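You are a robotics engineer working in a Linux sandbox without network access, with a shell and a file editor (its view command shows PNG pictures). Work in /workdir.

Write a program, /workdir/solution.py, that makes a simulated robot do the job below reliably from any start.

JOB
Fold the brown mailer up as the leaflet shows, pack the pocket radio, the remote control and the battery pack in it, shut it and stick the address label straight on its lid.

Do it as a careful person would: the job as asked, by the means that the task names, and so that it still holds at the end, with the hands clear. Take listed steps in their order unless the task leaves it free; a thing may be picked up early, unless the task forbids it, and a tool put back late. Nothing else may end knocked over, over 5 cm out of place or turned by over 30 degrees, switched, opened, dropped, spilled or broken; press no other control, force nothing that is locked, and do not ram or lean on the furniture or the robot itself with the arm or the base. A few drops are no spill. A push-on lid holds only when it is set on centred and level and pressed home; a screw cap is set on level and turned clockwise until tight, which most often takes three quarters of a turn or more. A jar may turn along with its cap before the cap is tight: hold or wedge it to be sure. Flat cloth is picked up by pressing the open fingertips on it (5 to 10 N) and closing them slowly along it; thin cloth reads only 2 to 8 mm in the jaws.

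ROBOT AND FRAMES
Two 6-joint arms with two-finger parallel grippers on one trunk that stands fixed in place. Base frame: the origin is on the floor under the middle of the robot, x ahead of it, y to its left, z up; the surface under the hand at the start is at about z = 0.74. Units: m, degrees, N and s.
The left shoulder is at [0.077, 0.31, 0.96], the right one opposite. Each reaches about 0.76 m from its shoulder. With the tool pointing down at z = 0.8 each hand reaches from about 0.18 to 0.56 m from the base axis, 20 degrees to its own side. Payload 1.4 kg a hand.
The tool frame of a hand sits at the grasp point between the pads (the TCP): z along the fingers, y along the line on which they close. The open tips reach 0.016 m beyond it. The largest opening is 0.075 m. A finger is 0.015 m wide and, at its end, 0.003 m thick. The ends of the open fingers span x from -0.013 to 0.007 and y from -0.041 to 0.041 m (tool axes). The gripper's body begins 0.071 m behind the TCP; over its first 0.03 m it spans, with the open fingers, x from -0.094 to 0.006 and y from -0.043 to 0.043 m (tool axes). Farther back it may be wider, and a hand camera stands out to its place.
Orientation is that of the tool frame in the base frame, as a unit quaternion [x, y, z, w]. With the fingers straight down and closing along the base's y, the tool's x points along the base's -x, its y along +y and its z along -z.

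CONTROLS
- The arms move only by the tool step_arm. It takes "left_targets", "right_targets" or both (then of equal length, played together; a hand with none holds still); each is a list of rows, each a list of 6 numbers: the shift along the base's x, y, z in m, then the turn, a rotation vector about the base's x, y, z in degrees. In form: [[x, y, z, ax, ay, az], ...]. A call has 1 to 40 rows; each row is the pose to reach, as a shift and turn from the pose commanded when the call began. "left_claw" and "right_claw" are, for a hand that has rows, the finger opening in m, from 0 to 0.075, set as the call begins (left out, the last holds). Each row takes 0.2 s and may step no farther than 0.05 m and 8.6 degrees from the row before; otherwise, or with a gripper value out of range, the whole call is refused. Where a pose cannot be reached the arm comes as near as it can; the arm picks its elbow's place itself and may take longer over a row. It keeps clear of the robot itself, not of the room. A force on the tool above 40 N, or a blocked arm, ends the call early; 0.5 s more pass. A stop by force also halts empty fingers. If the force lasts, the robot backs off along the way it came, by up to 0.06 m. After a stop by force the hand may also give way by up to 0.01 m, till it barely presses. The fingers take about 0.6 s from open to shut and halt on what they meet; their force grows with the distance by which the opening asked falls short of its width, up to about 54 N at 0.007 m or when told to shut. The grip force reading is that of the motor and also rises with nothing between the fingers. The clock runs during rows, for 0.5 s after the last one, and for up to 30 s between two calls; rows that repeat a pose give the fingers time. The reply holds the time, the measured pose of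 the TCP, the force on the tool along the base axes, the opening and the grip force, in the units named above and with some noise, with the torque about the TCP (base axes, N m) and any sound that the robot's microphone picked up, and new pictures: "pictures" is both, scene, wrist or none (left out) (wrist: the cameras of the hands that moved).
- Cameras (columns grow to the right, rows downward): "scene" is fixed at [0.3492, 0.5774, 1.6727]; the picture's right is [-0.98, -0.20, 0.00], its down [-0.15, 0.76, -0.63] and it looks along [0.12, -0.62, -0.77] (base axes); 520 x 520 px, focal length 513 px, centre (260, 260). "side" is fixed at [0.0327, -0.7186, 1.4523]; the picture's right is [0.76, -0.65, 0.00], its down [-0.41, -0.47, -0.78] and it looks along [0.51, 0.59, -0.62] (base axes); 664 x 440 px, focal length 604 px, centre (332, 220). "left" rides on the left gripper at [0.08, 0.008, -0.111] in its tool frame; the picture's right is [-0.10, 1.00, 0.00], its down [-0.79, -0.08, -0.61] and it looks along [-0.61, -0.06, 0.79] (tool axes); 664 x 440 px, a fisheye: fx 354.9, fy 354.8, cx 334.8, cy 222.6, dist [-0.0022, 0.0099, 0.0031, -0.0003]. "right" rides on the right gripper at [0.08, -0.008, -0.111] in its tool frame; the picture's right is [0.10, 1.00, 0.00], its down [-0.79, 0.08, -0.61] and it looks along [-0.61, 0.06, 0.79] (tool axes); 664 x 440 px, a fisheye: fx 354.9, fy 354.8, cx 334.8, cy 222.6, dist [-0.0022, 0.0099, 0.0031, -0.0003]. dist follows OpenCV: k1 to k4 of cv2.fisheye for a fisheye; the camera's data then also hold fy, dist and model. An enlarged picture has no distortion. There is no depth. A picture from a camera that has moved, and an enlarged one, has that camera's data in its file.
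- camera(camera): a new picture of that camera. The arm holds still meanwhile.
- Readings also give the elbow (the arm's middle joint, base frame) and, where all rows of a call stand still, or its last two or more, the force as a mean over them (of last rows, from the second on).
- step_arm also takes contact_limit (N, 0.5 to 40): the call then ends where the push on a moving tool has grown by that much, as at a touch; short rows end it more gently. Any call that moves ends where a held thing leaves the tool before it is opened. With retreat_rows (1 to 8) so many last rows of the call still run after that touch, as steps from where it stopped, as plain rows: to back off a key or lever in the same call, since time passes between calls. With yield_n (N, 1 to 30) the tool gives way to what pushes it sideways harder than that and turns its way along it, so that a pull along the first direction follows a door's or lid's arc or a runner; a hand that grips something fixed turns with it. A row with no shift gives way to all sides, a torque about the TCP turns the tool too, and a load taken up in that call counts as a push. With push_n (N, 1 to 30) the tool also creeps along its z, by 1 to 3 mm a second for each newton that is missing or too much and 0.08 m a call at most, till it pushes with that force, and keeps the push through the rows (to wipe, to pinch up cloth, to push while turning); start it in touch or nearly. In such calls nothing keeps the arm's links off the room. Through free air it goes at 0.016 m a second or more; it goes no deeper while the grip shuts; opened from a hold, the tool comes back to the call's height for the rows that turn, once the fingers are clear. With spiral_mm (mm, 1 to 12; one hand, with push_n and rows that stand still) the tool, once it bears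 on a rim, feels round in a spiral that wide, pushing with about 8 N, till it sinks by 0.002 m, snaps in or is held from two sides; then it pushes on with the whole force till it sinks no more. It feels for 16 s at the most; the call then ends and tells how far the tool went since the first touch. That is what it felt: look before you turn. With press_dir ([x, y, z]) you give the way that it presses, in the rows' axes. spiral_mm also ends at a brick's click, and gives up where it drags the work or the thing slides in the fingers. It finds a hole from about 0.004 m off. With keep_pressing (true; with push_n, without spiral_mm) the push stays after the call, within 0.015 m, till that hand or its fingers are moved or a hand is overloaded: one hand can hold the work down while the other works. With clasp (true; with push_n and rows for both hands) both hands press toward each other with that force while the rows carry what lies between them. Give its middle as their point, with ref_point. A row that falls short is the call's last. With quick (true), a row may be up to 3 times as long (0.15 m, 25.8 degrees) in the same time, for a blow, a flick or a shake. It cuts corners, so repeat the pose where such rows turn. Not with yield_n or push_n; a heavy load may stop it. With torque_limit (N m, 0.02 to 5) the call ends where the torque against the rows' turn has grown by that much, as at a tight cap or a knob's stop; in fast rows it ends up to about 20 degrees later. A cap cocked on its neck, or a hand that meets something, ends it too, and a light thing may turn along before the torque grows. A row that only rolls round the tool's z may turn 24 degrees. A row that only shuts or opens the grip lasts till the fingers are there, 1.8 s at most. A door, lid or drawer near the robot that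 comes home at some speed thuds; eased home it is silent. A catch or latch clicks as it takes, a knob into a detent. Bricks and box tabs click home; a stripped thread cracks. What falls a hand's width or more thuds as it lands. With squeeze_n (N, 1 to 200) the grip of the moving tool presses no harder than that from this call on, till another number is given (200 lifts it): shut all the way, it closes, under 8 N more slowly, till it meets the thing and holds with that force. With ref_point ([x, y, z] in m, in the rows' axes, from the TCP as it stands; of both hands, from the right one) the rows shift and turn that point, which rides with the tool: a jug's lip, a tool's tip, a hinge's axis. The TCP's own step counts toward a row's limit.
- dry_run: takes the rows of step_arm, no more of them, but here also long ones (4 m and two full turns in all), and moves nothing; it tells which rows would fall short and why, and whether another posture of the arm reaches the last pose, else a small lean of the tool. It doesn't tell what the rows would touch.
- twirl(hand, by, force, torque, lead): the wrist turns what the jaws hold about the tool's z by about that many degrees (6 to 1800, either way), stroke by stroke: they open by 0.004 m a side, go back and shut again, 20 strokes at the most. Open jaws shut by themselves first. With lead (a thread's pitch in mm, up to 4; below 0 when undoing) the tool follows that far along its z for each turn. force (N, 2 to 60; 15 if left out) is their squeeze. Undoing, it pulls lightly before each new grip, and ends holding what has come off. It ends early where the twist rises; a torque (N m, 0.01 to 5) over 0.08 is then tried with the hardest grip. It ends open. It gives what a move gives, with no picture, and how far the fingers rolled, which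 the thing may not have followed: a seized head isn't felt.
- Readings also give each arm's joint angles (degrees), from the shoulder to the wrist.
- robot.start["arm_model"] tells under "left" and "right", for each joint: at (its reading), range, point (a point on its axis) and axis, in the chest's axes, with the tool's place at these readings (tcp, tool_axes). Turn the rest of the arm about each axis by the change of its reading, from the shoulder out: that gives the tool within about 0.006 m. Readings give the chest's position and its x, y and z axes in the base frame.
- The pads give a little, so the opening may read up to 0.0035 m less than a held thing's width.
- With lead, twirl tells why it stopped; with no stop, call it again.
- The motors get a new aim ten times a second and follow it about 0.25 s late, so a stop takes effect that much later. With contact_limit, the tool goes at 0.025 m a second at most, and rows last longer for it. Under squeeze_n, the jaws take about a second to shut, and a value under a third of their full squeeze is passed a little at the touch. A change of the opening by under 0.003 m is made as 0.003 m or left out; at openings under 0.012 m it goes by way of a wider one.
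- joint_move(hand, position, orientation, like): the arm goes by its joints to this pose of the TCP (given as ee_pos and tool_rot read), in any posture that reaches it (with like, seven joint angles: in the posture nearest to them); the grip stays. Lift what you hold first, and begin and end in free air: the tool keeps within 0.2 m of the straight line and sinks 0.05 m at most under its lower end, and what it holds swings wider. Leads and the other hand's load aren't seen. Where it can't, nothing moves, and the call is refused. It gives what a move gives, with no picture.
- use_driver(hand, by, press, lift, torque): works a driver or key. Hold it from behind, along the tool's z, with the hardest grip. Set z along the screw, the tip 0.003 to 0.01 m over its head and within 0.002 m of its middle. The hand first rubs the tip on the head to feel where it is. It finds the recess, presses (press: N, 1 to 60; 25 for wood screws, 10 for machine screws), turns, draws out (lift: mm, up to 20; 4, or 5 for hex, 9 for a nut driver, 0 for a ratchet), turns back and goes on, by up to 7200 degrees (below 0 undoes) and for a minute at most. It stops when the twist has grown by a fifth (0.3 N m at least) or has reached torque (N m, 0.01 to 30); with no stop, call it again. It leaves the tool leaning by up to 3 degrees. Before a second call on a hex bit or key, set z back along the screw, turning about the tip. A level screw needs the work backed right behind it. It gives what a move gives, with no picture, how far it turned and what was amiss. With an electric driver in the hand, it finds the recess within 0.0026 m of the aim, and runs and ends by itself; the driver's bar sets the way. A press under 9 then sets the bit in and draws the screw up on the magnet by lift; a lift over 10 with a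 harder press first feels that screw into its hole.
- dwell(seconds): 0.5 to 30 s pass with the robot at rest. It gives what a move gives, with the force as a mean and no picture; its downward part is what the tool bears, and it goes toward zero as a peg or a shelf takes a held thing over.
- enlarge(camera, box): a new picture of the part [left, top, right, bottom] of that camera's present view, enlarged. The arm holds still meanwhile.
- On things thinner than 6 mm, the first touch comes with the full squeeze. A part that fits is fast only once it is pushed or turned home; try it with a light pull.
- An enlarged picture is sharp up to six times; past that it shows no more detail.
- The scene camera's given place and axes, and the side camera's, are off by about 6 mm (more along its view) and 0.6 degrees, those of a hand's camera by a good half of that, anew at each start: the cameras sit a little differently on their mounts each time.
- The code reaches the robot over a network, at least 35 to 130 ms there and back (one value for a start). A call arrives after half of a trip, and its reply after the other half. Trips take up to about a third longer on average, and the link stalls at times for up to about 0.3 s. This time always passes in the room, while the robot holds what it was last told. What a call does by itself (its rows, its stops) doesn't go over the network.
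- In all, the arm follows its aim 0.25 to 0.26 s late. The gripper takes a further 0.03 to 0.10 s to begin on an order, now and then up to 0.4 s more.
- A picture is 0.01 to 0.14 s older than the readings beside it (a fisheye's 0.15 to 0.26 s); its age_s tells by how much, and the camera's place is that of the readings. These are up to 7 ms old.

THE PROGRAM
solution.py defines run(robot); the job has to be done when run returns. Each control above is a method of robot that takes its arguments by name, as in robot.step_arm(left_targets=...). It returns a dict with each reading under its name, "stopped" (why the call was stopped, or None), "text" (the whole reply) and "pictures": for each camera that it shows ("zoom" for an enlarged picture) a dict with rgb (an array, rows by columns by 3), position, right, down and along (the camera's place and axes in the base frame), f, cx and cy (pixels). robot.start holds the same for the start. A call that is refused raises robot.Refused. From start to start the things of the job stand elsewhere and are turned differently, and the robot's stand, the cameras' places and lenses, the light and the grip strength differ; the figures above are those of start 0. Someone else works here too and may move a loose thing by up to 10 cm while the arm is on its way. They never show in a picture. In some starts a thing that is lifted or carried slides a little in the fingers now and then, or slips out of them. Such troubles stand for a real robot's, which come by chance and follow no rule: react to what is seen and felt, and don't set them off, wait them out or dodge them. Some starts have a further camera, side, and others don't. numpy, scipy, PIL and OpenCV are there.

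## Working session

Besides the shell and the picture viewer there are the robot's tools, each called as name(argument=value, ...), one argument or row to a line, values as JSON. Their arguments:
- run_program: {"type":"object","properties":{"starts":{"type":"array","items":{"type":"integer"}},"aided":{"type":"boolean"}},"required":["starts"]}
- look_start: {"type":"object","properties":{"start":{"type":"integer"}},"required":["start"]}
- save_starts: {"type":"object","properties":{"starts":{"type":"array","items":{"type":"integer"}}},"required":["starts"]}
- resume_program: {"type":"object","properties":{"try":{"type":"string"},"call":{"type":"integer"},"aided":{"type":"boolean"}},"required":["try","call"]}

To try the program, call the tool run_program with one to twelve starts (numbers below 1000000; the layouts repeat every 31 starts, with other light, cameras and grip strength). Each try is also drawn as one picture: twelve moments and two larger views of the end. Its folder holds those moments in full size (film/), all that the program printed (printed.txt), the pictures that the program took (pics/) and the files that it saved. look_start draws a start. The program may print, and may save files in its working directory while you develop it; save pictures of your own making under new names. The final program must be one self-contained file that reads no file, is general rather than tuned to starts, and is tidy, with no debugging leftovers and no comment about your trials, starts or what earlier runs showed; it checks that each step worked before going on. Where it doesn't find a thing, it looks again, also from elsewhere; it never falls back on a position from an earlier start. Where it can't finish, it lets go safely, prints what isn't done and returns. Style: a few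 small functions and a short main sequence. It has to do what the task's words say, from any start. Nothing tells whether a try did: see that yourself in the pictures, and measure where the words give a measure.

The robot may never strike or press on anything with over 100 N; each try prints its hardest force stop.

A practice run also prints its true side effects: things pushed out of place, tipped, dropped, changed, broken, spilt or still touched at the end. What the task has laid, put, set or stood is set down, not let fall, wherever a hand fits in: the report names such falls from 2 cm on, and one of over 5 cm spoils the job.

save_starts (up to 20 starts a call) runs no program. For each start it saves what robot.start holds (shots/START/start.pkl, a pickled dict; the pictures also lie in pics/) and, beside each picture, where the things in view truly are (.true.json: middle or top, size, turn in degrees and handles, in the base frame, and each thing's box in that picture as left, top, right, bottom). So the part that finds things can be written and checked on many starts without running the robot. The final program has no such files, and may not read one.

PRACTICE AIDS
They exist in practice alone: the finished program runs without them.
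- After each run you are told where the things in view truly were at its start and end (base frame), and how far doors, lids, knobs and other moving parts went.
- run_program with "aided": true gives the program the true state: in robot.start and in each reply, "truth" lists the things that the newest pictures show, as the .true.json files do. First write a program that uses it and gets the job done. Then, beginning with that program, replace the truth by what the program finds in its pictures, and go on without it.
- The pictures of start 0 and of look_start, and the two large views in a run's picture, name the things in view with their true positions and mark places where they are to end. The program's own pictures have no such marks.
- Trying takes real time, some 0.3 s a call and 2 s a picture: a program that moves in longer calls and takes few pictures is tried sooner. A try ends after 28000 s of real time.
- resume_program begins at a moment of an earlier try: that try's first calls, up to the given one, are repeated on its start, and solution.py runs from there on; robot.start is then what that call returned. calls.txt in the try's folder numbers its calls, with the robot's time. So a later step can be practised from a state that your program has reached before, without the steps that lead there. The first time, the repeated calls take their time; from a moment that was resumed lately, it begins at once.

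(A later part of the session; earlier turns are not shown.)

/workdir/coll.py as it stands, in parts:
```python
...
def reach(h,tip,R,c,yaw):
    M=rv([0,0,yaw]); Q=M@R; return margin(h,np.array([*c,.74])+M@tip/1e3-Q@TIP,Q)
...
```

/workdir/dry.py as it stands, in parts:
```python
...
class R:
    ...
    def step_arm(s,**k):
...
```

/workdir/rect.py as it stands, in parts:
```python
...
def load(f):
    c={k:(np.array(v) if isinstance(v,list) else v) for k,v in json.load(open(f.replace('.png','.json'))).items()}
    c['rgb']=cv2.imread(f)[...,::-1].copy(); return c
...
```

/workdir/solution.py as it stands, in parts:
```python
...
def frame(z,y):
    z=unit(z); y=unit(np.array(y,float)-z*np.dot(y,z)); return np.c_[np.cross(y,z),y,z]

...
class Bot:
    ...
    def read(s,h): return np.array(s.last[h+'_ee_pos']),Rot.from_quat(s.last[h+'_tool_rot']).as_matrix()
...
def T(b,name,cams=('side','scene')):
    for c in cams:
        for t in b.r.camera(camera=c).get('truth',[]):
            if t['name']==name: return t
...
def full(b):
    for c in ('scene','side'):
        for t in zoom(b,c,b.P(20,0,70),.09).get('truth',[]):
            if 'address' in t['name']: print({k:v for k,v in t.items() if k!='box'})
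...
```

```bash
cd /workdir; cat top.py rect.py | head -40; python3 - <<'EOF'
import json,glob,pickle,numpy as np
for n in range(31):
    D={}
    for f in glob.glob(f'/workdir/shots/{n}/pics/*.true.json'):
        for t in json.load(open(f)): D[t['name']]=t
    s=pickle.load(open(f'/workdir/shots/{n}/start.pkl','rb'))
    g=lambda k:('%3.0f,%4.0f,%4.0f'%(D[k]['centre'][0]*1e3,D[k]['centre'][1]*1e3,D[k]['yaw'])) if k in D else '      ?      '
    print('%2d'%n,'M',g('brown mailer'),'rad',g('pocket radio'),'rem',g('remote control'),'bat',g('battery pack'),'lab',g('address label'),D.get('brown mailer',{}).get('foot_top_z',[0])[0],len(s['pictures']))
EOF
```

```text
from rect import *
import sys
out=[]
for s in map(int,sys.argv[1:]):
    st=pickle.load(open(f'shots/{s}/start.pkl','rb'))
    S=280
    Y,X=np.meshgrid(np.arange(.65,-.7,-1/S),np.arange(.98,.05,-1/S))
    ims=[]
    for c in ('scene','side'):
        cam=st['pictures'][c]; u=project(cam,np.stack([X,Y,0*X+.741],-1)).astype('float32')
        ims.append(cv2.remap(cam['rgb'],u[...,0],u[...,1],cv2.INTER_LINEAR).astype(float))
    im=np.where((ims[0].sum(-1)>ims[1].sum(-1))[...,None],ims[0],ims[1]).astype('uint8').copy()
    for x in (.2,.4,.6,.8): cv2.line(im,(0,int((.98-x)*S)),(999,int((.98-x)*S)),(0,200,0),1)
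    cv2.line(im,(int(.65*S),0),(int(.65*S),999),(0,200,0),1); cv2.putText(im,str(s),(3,15),0,.6,(255,0,0),2)
    out.append(im)
cv2.imwrite('v/a.png',np.vstack([np.hstack(out[i:i+4]) for i in range(0,len(out),4)])[...,::-1])
import sys,json; sys.path.insert(0,'exp')
from lib0 import *
def load(f):
    c={k:(np.array(v) if isinstance(v,list) else v) for k,v in json.load(open(f.replace('.png','.json'))).items()}
    c['rgb']=cv2.imread(f)[...,::-1].copy(); return c
if __name__=='__main__':
    cam=load('runs/003_start0/pics/006_zoom.png')
    # slot/crease landmarks give the homography
    c=np.array([.453,-.14,.7425]); M=rv([0,0,-129])
    S=2.4
    X,Y=np.meshgrid(np.arange(-260,260,1/S),np.arange(310,-140,-1/S))
    u=project(cam,c+np.stack([X,Y,0*X],-1)/1000@M.T).astype('float32')
    im=cv2.remap(cam['rgb'],u[...,0]-.5,u[...,1]-.5,cv2.INTER_CUBIC)
    cv2.imwrite('v/r0.png',im[...,::-1])Traceback (most recent call last):
  File "<stdin>", line 5, in <module>
TypeError: string indices must be integers, not 'str'
```

```bash
cd /workdir; cat > lay.py <<'EOF'
import json,glob,pickle,numpy as np
def truth(n):
    D={}
    for f in glob.glob(f'/workdir/shots/{n}/pics/*.true.json'):
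        d=json.load(open(f))
        for t in (d if isinstance(d,list) else d['things']): D[t['name']]=t
    return D
if __name__=='__main__':
  for n in range(31):
    D=truth(n)
    g=lambda k:('%3.0f,%4.0f,%4.0f'%(D[k]['centre'][0]*1e3,D[k]['centre'][1]*1e3,D[k]['yaw'])) if k in D else '      ?      '
    print('%2d'%n,'M',g('brown mailer'),'ra',g('pocket radio'),'re',g('remote control'),'ba',g('battery pack'),'la',g('address label'))
EOF
python3 lay.py; python3 top.py 1 2 3 4 5 6 7 8 9 10 11 12 13 15 16 17
```

```text
 0 M 453,-140,-129 ra 407, 209, -94 re 486, 251, -89 ba 594, 232, -75 la 534,-466, -98
 1 M 327,  22, -88 ra 295, 326, -97 re 406, 359, -92 ba 472, 336, -71 la 389,-352, -75
 2 M 409,-117, -87 ra 410, 188, -93 re 496, 210, -99 ba 588, 146,-115 la 504,-500, -99
 3 M 389, -14, -63 ra 342, 296,-126 re 447, 323, -91 ba 548, 296, -84 la 487,-308, -94
 4 M 308,-177, -99 ra 282, 183, -70 re 381, 214, -89 ba 452, 145, -79 la 397,-510, -84
 5 M 434, -62, -76 ra 390, 290,-102 re 479, 273, -97 ba 564, 252,-100 la 522,-347,-117
 6 M 429,-142, -69 ra 387, 153,-112 re 477, 200, -95 ba 549, 162, -62 la 479,-516, -94
 7 M 378,-108,-119 ra 345, 229, -86 re 434, 238, -83 ba 544, 210,-120 la 442,-450, -83
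 8 M 412,   6, -97 ra 314, 320, -84 re 417, 363, -92 ba 484, 338, -85 la 462,-326, -75
 9 M 421,-152,-131 ra 346, 181, -77 re 424, 210, -97 ba 535, 143,-104 la 469,-514, -72
10 M 421, -69,-112 ra 367, 249, -88 re 514, 334,-117 ba 559, 215, -98 la 522,-373,-107
11 M 466, -55,-100 ra 404, 333, -87 re 490, 340, -94 ba 570, 271, -62 la 532,-379, -61
12 M 339,-135, -74 ra 257, 160, -88 re 415, 179, -83 ba 474, 138, -89 la 444,-490, -90
13 M 459, -84, -93 ra 377, 274,-111 re 483, 279, -72 ba 561, 243,-101 la 548,-413,-102
14 M 376, -81, -82 ra 334, 216, -82 re 462, 275,-116 ba 545, 192, -96 la 449,-428, -71
15 M 368,-130,-109 ra 334, 198, -84 re 427, 250,-108 ba 528, 233, -71 la 479,-481, -86
16 M 378, -42, -68 ra 282, 334, -78 re 401, 322,-119 ba 492, 337, -84 la 406,-369, -66
17 M 458, -55, -73 ra 422, 284, -88 re 549, 278,-101 ba 624, 289, -94 la 551,-448, -58
18 M 362,-121,-125 ra 299, 159, -99 re 402, 204, -61 ba 488, 151, -96 la 411,-520, -94
19 M 333,  57, -61 ra 277, 386, -74 re 372, 427, -88 ba 490, 335, -67 la 385,-313, -82
20 M 478,  22, -96 ra 449, 329, -86 re 535, 375, -94 ba 599, 262,-115 la 592,-301,-103
21 M 374,-118, -71 ra 354, 218, -90 re 426, 280, -96 ba 515, 176, -67 la 429,-439, -69
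22 M 308, -44, -83 ra 282, 286, -60 re 394, 275, -70 ba 492, 228,-122 la 442,-397, -57
23 M 301,-111, -71 ra 288, 216, -76 re 412, 271, -91 ba 483, 208, -53 la 428,-467, -94
24 M 317, -11,-109 ra 273, 306, -81 re 365, 380, -86 ba 452, 289,-108 la 383,-373, -63
25 M 397,  40, -98 ra 418, 331, -92 re 498, 332, -75 ba 587, 335,-108 la 505,-324,-126
26 M 391,   7, -97 ra 257, 347,-107 re 347, 388, -81 ba 497, 361, -68 la 422,-282,-114
27 M 314,  35,-102 ra 297, 339,-110 re 382, 385, -90 ba 446, 337, -91 la 393,-326, -84
28 M 309,-168,-108 ra 304, 187, -80 re 382, 184, -93 ba 452, 171,-108 la 458,-490, -64
29 M 378, -37,-105 ra 325, 247,-113 re 417, 302, -98 ba 500, 260, -63 la 434,-381, -72
30 M 420,-148, -92 ra 349, 184, -79 re 433, 194, -79 ba 517, 112, -52 la 435,-468, -90
```

View /workdir/v/a.png

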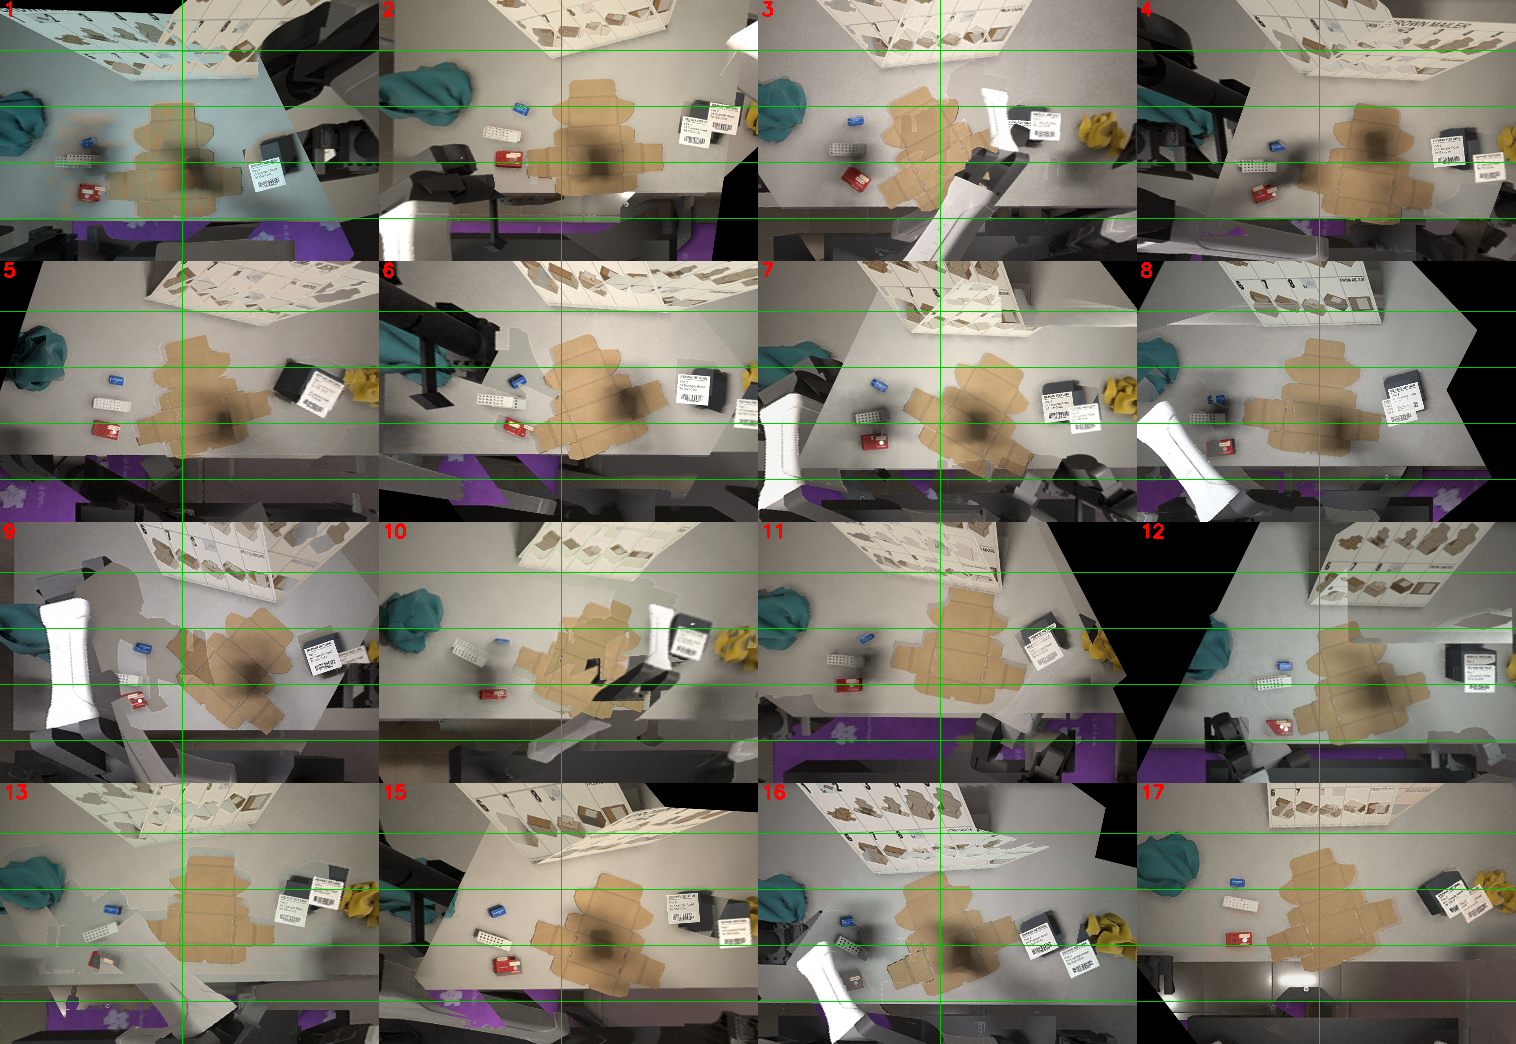

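```bash
mkdir -p /workdir/src; cd /workdir
cat > src/p1_arms.py <<'EOF'
"""Fold a mailer, pack three things in it, shut it and stick the label on.

Lengths are in mm, angles in degrees, forces in N. The mailer's own frame has
X to the robot's right, Y toward the lid and its origin under the middle of the base.
"""
from collections import namedtuple
from itertools import product

import cv2
import numpy as np
from scipy.optimize import least_squares
from scipy.spatial.transform import Rotation

TABLE = 740.0
X, Y, Z = np.eye(3)


class Trouble(Exception):
    """A move or a step did not go as planned."""


# ---------------------------------------------------------------- geometry

def sin(a):
    return np.sin(np.radians(a))


def cos(a):
    return np.cos(np.radians(a))


def vec(*v):
    return np.array(v, float)


def rot(v):
    return Rotation.from_rotvec(v, degrees=True).as_matrix()


def turn_of(R):
    return Rotation.from_matrix(R).as_rotvec(degrees=True)


def spin(axis, a):
    """Rotation by a about the coordinate axis 0, 1 or 2."""
    R, i, j = np.eye(3), (axis + 1) % 3, (axis + 2) % 3
    R[i, i] = R[j, j] = cos(a)
    R[j, i], R[i, j] = sin(a), -sin(a)
    return R


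def axes(z, y):
    """Tool axes with the fingers along z, closing as nearly along y as they can."""
    z = z / np.linalg.norm(z)
    x = np.cross(y, z)
    x /= np.linalg.norm(x)
    return np.c_[x, np.cross(z, x), z]


def closing_x(side, lean=0, pitch=0):
    """Fingers close along X, camera toward the robot; the hand leans out to its side."""
    return spin(1, side * lean) @ axes(-Z, -X) @ spin(1, pitch)


def closing_y(side, roll=0, pitch=0):
    """Fingers close along Y, camera toward the side; the hand rolls back to the robot."""
    return spin(0, roll) @ axes(-Z, -side * Y) @ spin(1, pitch)


def pointing(side, slant, bearing, y):
    """Fingers slanting toward a bearing: 0 is inward from that side, 90 is along Y."""
    return axes(vec(-side * sin(slant) * cos(bearing), sin(slant) * sin(bearing), -cos(slant)), y)


class Aim(namedtuple("Aim", "tip axes load")):
    """Place of the fingertips' middle, the tool's axes, and the force and torque to exert."""

    def slack(self):
        return self._replace(load=np.zeros(6))

    def shifted(self, by):
        return Aim(self.tip + by, self.axes, np.zeros(6))


class Place:
    """A frame that lies level, at a point of the base frame."""

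    def __init__(self, x, y, yaw, z=TABLE):
        self.pose, self.origin, self.axes = vec(x, y, yaw), vec(x, y, z), spin(2, yaw)

    def base(self, points):
        return np.asarray(points) @ self.axes.T + self.origin

    def local(self, points):
        return (np.asarray(points) - self.origin) @ self.axes

    def aim(self, point, tool, force=(0, 0, 0), torque=(0, 0, 0), at=(0, 0, 0)):
        """Aim that puts the tool's point `at` on `point` and exerts the load there."""
        R, force = self.axes @ tool, self.axes @ force
        lever = R @ at
        torque = self.axes @ torque + np.cross(lever, force) / 1e3
        return Aim(self.base(point) - lever, R, np.r_[force, torque])


# ---------------------------------------------------------------- arms

JOINT_RANGE = np.array([[-148, 173], [-88, 118], [2, 175], [-88, 88], [2, 178], [-118, 118]])
STIFFNESS = vec(80, 80, 80, 20, 12, 10)           # N m / rad
FRICTION = vec(.25, .65, .45, .4, .35, .3)        # how far a joint trails its command
SAG = vec(0, .9, 0, 2.6, 0, 0)                    # unread bending under the arm's weight
UPPER, FORE, WRIST, CRANK = 264.0, 252.2, 73.9, 13.76
HAND = vec(44.4, 0, 182.2)                        # from the wrist to the fingertips
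TIP = vec(0, 0, 16)                               # from the TCP to the fingertips


def weight(q):
    """Relative load of gravity on each joint."""
    wrist = sin(q[1] + q[2] + q[3]) * (.07 + .1 * sin(q[4]))
    elbow = wrist + .45 * sin(q[1] + q[2] - CRANK)
    return vec(0, elbow + .75 * sin(q[1]), elbow, wrist, 0, 0)


class Arm:
    """One arm: its kinematics, its calibration and what it was last told."""

    def __init__(self, name, start):
        self.name, self.side = name, 1 if name == "right" else -1
        self.shoulder = vec(60, -300 * self.side, 960)
        self.offset, self.shift, self.sag = np.zeros(6), np.zeros(3), SAG
        self.friction = FRICTION
        self.take(start)
        self.forget()

    def take(self, reply):
        R = Rotation.from_quat(reply[self.name + "_tool_rot"]).as_matrix()
        self.read = np.array(reply[self.name + "_ee_pos"]) * 1e3 + R @ TIP, R
        self.q = self.inverse(*self.read)
        self.opening = reply[self.name + "_opening"] * 1e3

    def forget(self):
        """Start afresh from the pose that is read."""
        self.told, self.lead = self.read, np.zeros(6)
        self.aim = Aim(*self.pose(), np.zeros(6))

    def links(self, q):
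        """Origins and axes of the shoulder, elbow, forearm's end, wrist and fingertips."""
        R = spin(2, self.side * q[0])
        chain = [(self.shoulder + 20 * R[:, 0], R)]
        for angle, length in ((q[1], UPPER), (q[2] - CRANK, FORE), (q[3] + CRANK, WRIST)):
            R = R @ spin(1, angle)
            chain.append((chain[-1][0] + length * R[:, 2], R))
        R = R @ spin(0, self.side * (q[4] - 90)) @ spin(2, self.side * q[5])
        return chain + [(chain[-1][0] + R @ HAND, R)]

    def inverse(self, tip, R):
        """Joint angles for a pose; not numbers where the arm is too short."""
        w, z = tip - R @ HAND - self.shoulder, R[:, 2]
        azimuth = np.degrees(np.arctan2(w[1], w[0]))
        out, across = spin(2, azimuth).T[:2]
        pitch = np.degrees(np.arctan2(z @ out, z[2])) % 360
        a, c = w @ out - 20 - WRIST * sin(pitch), w[2] - WRIST * cos(pitch)
        k = (a * a + c * c - UPPER ** 2 - FORE ** 2) / (2 * UPPER * FORE)
        if abs(k) > 1:
            return np.full(6, np.nan)
        bend = np.degrees(np.arccos(k))
        lift = np.degrees(np.arctan2(a, c) - np.arctan2(FORE * sin(bend), UPPER + FORE * k))
        y = np.cross(sin(pitch) * Z - cos(pitch) * out, z)
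        roll = np.degrees(np.arctan2(R[:, 1] @ np.cross(z, y), R[:, 1] @ y))
        swing = 90 - self.side * np.degrees(np.arcsin(z @ across))
        return vec(self.side * azimuth, lift, bend + CRANK, pitch - lift - bend - CRANK, swing, self.side * roll)

    def bent(self, q):
        return q + self.offset + self.sag * weight(q)

    def pose(self, q=None):
        """True pose of the fingertips at these readings."""
        tip, R = self.links(self.bent(self.q if q is None else q))[-1]
        return tip + self.shift, R

    def joints(self, aim):
        """Readings at which the fingertips are truly at the aim."""
        q = self.inverse(aim.tip - self.shift, aim.axes) - self.offset
        return q - self.sag * weight(q)

    def margin(self, *aims):
        """How far the joints stay from their limits, and the elbow from straight."""
        q = np.array([self.joints(aim) for aim in aims])
        room = np.min([q - JOINT_RANGE[:, 0], JOINT_RANGE[:, 1] - q, np.tile(q[:, 2:3] - 20, 6)])
        return -99 if np.isnan(room) else room

    def jacobian(self, q):
        """Motion of the fingertips (m, rad) per radian of each joint."""
        shoulder, elbow, forearm, wrist, (tip, R) = self.links(q)
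        hinge = shoulder[1][:, 1]
        lines = ((self.shoulder, self.side * Z), (shoulder[0], hinge), (elbow[0], hinge), (forearm[0], hinge),
                 (wrist[0], self.side * wrist[1][:, 0]), (wrist[0], self.side * R[:, 2]))
        return np.array([np.r_[np.cross(axis, tip - point) / 1e3, axis] for point, axis in lines]).T

    def force(self):
        """Force that the fingertips exert, from how far the soft joints give."""
        give = np.radians(self.inverse(*self.told) - self.q - .7 * self.lead)
        scale = 1 / (self.friction * STIFFNESS)
        return np.linalg.lstsq(self.jacobian(self.q)[:3].T * scale[:, None], STIFFNESS * give * scale, rcond=None)[0]

    def command(self, aim):
        """Pose to tell the arm so that, for all its friction and give, it meets the aim."""
        if self.margin(aim) < .5:
            raise Trouble(f"the {self.name} arm can't reach {aim.tip.round()}")
        q = self.joints(aim)
        self.lead = np.clip(self.lead + 3 * (q - self.joints(self.aim)), -self.friction, self.friction)
        self.aim = aim
        return self.links(q + self.lead + np.degrees(self.jacobian(q).T @ aim.load / STIFFNESS))[-1]


def row_count(a, b, step, turn):
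    sizes = (np.linalg.norm(b.tip - a.tip) / step, np.linalg.norm(turn_of(b.axes @ a.axes.T)) / turn,
             np.linalg.norm(b.load - a.load) / 5, 1)
    return int(np.ceil(max(sizes) - 1e-6))


def blend(a, b, t):
    return Aim(a.tip + t * (b.tip - a.tip), rot(t * turn_of(b.axes @ a.axes.T)) @ a.axes,
               a.load + t * (b.load - a.load))


def row(start, pose):
    """A row of step_arm: the TCP's shift and turn from one pose of the fingertips to another."""
    shift = pose[0] - pose[1] @ TIP - start[0] + start[1] @ TIP
    return [*map(float, shift / 1e3), *map(float, turn_of(pose[1] @ start[1].T))]


class Robot:
    """Both arms, moved together along lists of aims."""

    def __init__(self, link):
        self.link, self.clicks = link, 0
        self.left, self.right = self.arms = Arm("left", link.start), Arm("right", link.start)

    def other(self, arm):
        return self.left if arm is self.right else self.right

    def move(self, paths, claw=None, squeeze=None, step=36, turn=7, rest=0):
        """Run each arm through its aims, in step; claw is an opening, or one for each arm."""
        rows = {arm: [] for arm in paths}
        for i in range(max(map(len, paths.values()))):
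            legs = {arm: (rows[arm][-1] if rows[arm] else arm.aim, path[min(i, len(path) - 1)])
                    for arm, path in paths.items()}
            n = max(row_count(*leg, step, turn) for leg in legs.values())
            for arm, leg in legs.items():
                rows[arm] += [blend(*leg, k / n) for k in range(1, n + 1)]
        claws = claw if isinstance(claw, dict) else {} if claw is None else dict.fromkeys(paths, claw)
        options = {arm.name + "_claw": float(np.clip(width, 0, 75)) / 1e3 for arm, width in claws.items()}
        if squeeze:
            options["squeeze_n"] = squeeze
        rows = {arm: path + path[-1:] * rest for arm, path in rows.items()}
        for first in range(0, max(map(len, rows.values())), 40):
            self.play({arm: path[first:first + 40] for arm, path in rows.items()}, options)

    def play(self, rows, options):
        before = {arm: (arm.aim, arm.lead) for arm in rows}
        try:
            poses = {arm: [arm.command(aim) for aim in path] for arm, path in rows.items()}
            targets = {arm.name + "_targets": [row(arm.told, pose) for pose in poses[arm]] for arm in rows}
            reply = self.link.step_arm(**targets, **options)
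        except (Trouble, self.link.Refused) as error:
            for arm in rows:
                arm.aim, arm.lead = before[arm]
            raise Trouble(str(error)) from None
        self.clicks += str(reply.get("heard")).count("click")
        for arm in self.arms:
            arm.take(reply)
        short = [f"{key}: {reply[key]}" for key in reply if "out of reach" in key]
        for arm in rows:
            arm.told = poses[arm][-1]
            if reply["stopped"] or short:
                arm.forget()
        if reply["stopped"] or short:
            raise Trouble(reply["stopped"] or short[0])

    def go(self, arm, *aims, **options):
        self.move({arm: list(aims) or [arm.aim]}, **options)

    def both(self, path, **options):
        self.move({arm: path(arm) for arm in self.arms}, **options)

    def travel(self, goals, **options):
        """Swing arms through free air by their joints, which keeps every pose in reach."""
        paths = {}
        for arm, goal in goals.items():
            if arm.margin(goal) < .5:
                raise Trouble(f"the {arm.name} arm can't reach {goal.tip.round()}")
        count = max(row_count(arm.aim.slack(), goal, 34, 6.5) for arm, goal in goals.items())
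        for arm, goal in goals.items():
            between = np.linspace(arm.joints(arm.aim), arm.joints(goal), count + 1)[1:-1]
            paths[arm] = [Aim(*arm.pose(q), np.zeros(6)) for q in between] + [goal]
        self.move(paths, **{"step": 40, "turn": 7.5, **options})

    def settle(self, *arms, within=1.5):
        """Work off what friction has left of the way to the aim."""
        for _ in range(2):
            off = [arm for arm in arms if np.linalg.norm(arm.pose()[0] - arm.aim.tip) > within]
            if not off:
                return
            for arm in off:
                error = arm.joints(arm.aim) - arm.q
                arm.lead = np.where(abs(error) > .12, np.sign(error) * arm.friction, arm.lead)
            self.move({arm: [arm.aim] for arm in off})
EOF
cat > /tmp/t1.py <<'EOF'
import pickle
exec(open('/workdir/src/p1_arms.py').read())
for n in (0,5,9):
    s=pickle.load(open(f'/workdir/shots/{n}/start.pkl','rb'))
    for h in ('left','right'):
        a=Arm(h,s); print(a.q.round(1),s[h+'_joint angles'],(a.links(a.q)[-1][0]-a.read[0]).round(3))
        q=a.q+[3,5,-4,6,20,30]; J=a.jacobian(q); p,R=a.links(q)[-1]
        print(max(np.abs(np.r_[(a.links(q+np.eye(6)[j]*.01)[-1][0]-p)/1e3/np.radians(.01),turn_of(a.links(q+np.eye(6)[j]*.01)[-1][1]@R.T)/.01]-J[:,j]).max() for j in range(6)).round(4),np.abs(a.inverse(p,R)-q).max().round(5))
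        c=s['pictures'][h]; R=a.read[1]; print((R.T@(c['position']*1e3-a.read[0])).round(1),(R.T@np.c_[c['right'],c['down'],c['along']]).round(3).T.tolist(),c['f'],c['cx'],c['cy'])
EOF
python3 /tmp/t1.py
```

```text
[-30.5   6.1 103.6  70.2  90.6 -30.1] [-30.5, 5.9, 0.0, 103.7, 70.2, 90.6, -30.2] [ 0. -0.  0.]
0.0 0.0
[  79.7    8.  -126.9] [[-0.099, 0.995, -0.002], [-0.785, -0.079, -0.614], [-0.611, -0.059, 0.789]] 354.9 334.8 222.6
[26.4  8.4 87.1 84.1 89.7 26.5] [26.4, 8.4, 0.0, 87.1, 84.1, 89.6, 26.5] [-0.  0. -0.]
0.0 0.0
[  80.6   -7.3 -124.7] [[0.097, 0.995, -0.002], [-0.787, 0.075, -0.613], [-0.61, 0.061, 0.79]] 354.9 334.8 222.6
[-37.2   4.2  91.7  83.8  90.5 -37.1] [-37.3, 4.1, 0.0, 91.7, 83.9, 90.5, -37.2] [ 0.  0. -0.]
0.0 0.0
[  79.7    8.4 -127.1] [[-0.099, 0.995, 0.001], [-0.788, -0.078, -0.611], [-0.608, -0.061, 0.792]] 354.9 334.8 222.6
[31.5 16.3 85.3 78.  89.6 31.3] [31.5, 16.2, 0.0, 85.4, 78.0, 89.5, 31.3] [ 0. -0.  0.]
0.0 0.0
[  80.9   -7.3 -124.9] [[0.097, 0.995, 0.0], [-0.788, 0.076, -0.611], [-0.609, 0.059, 0.791]] 354.9 334.8 222.6
[-26.3   6.5 103.4  70.2  90.5 -26. ] [-26.3, 6.5, 0.0, 103.4, 70.3, 90.5, -26.1] [-0.  0. -0.]
0.0 0.0
[  79.3    8.  -127.3] [[-0.1, 0.995, 0.0], [-0.787, -0.079, -0.613], [-0.609, -0.062, 0.791]] 354.9 334.8 222.6
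[12.8  9.1 88.4 82.4 89.7 12.8] [12.8, 8.9, 0.0, 88.5, 82.5, 89.6, 12.8] [-0. -0.  0.]
0.0 0.0
[  80.7   -6.9 -124.9] [[0.096, 0.995, -0.001], [-0.787, 0.075, -0.613], [-0.61, 0.059, 0.79]] 354.9 334.8 222.6
```

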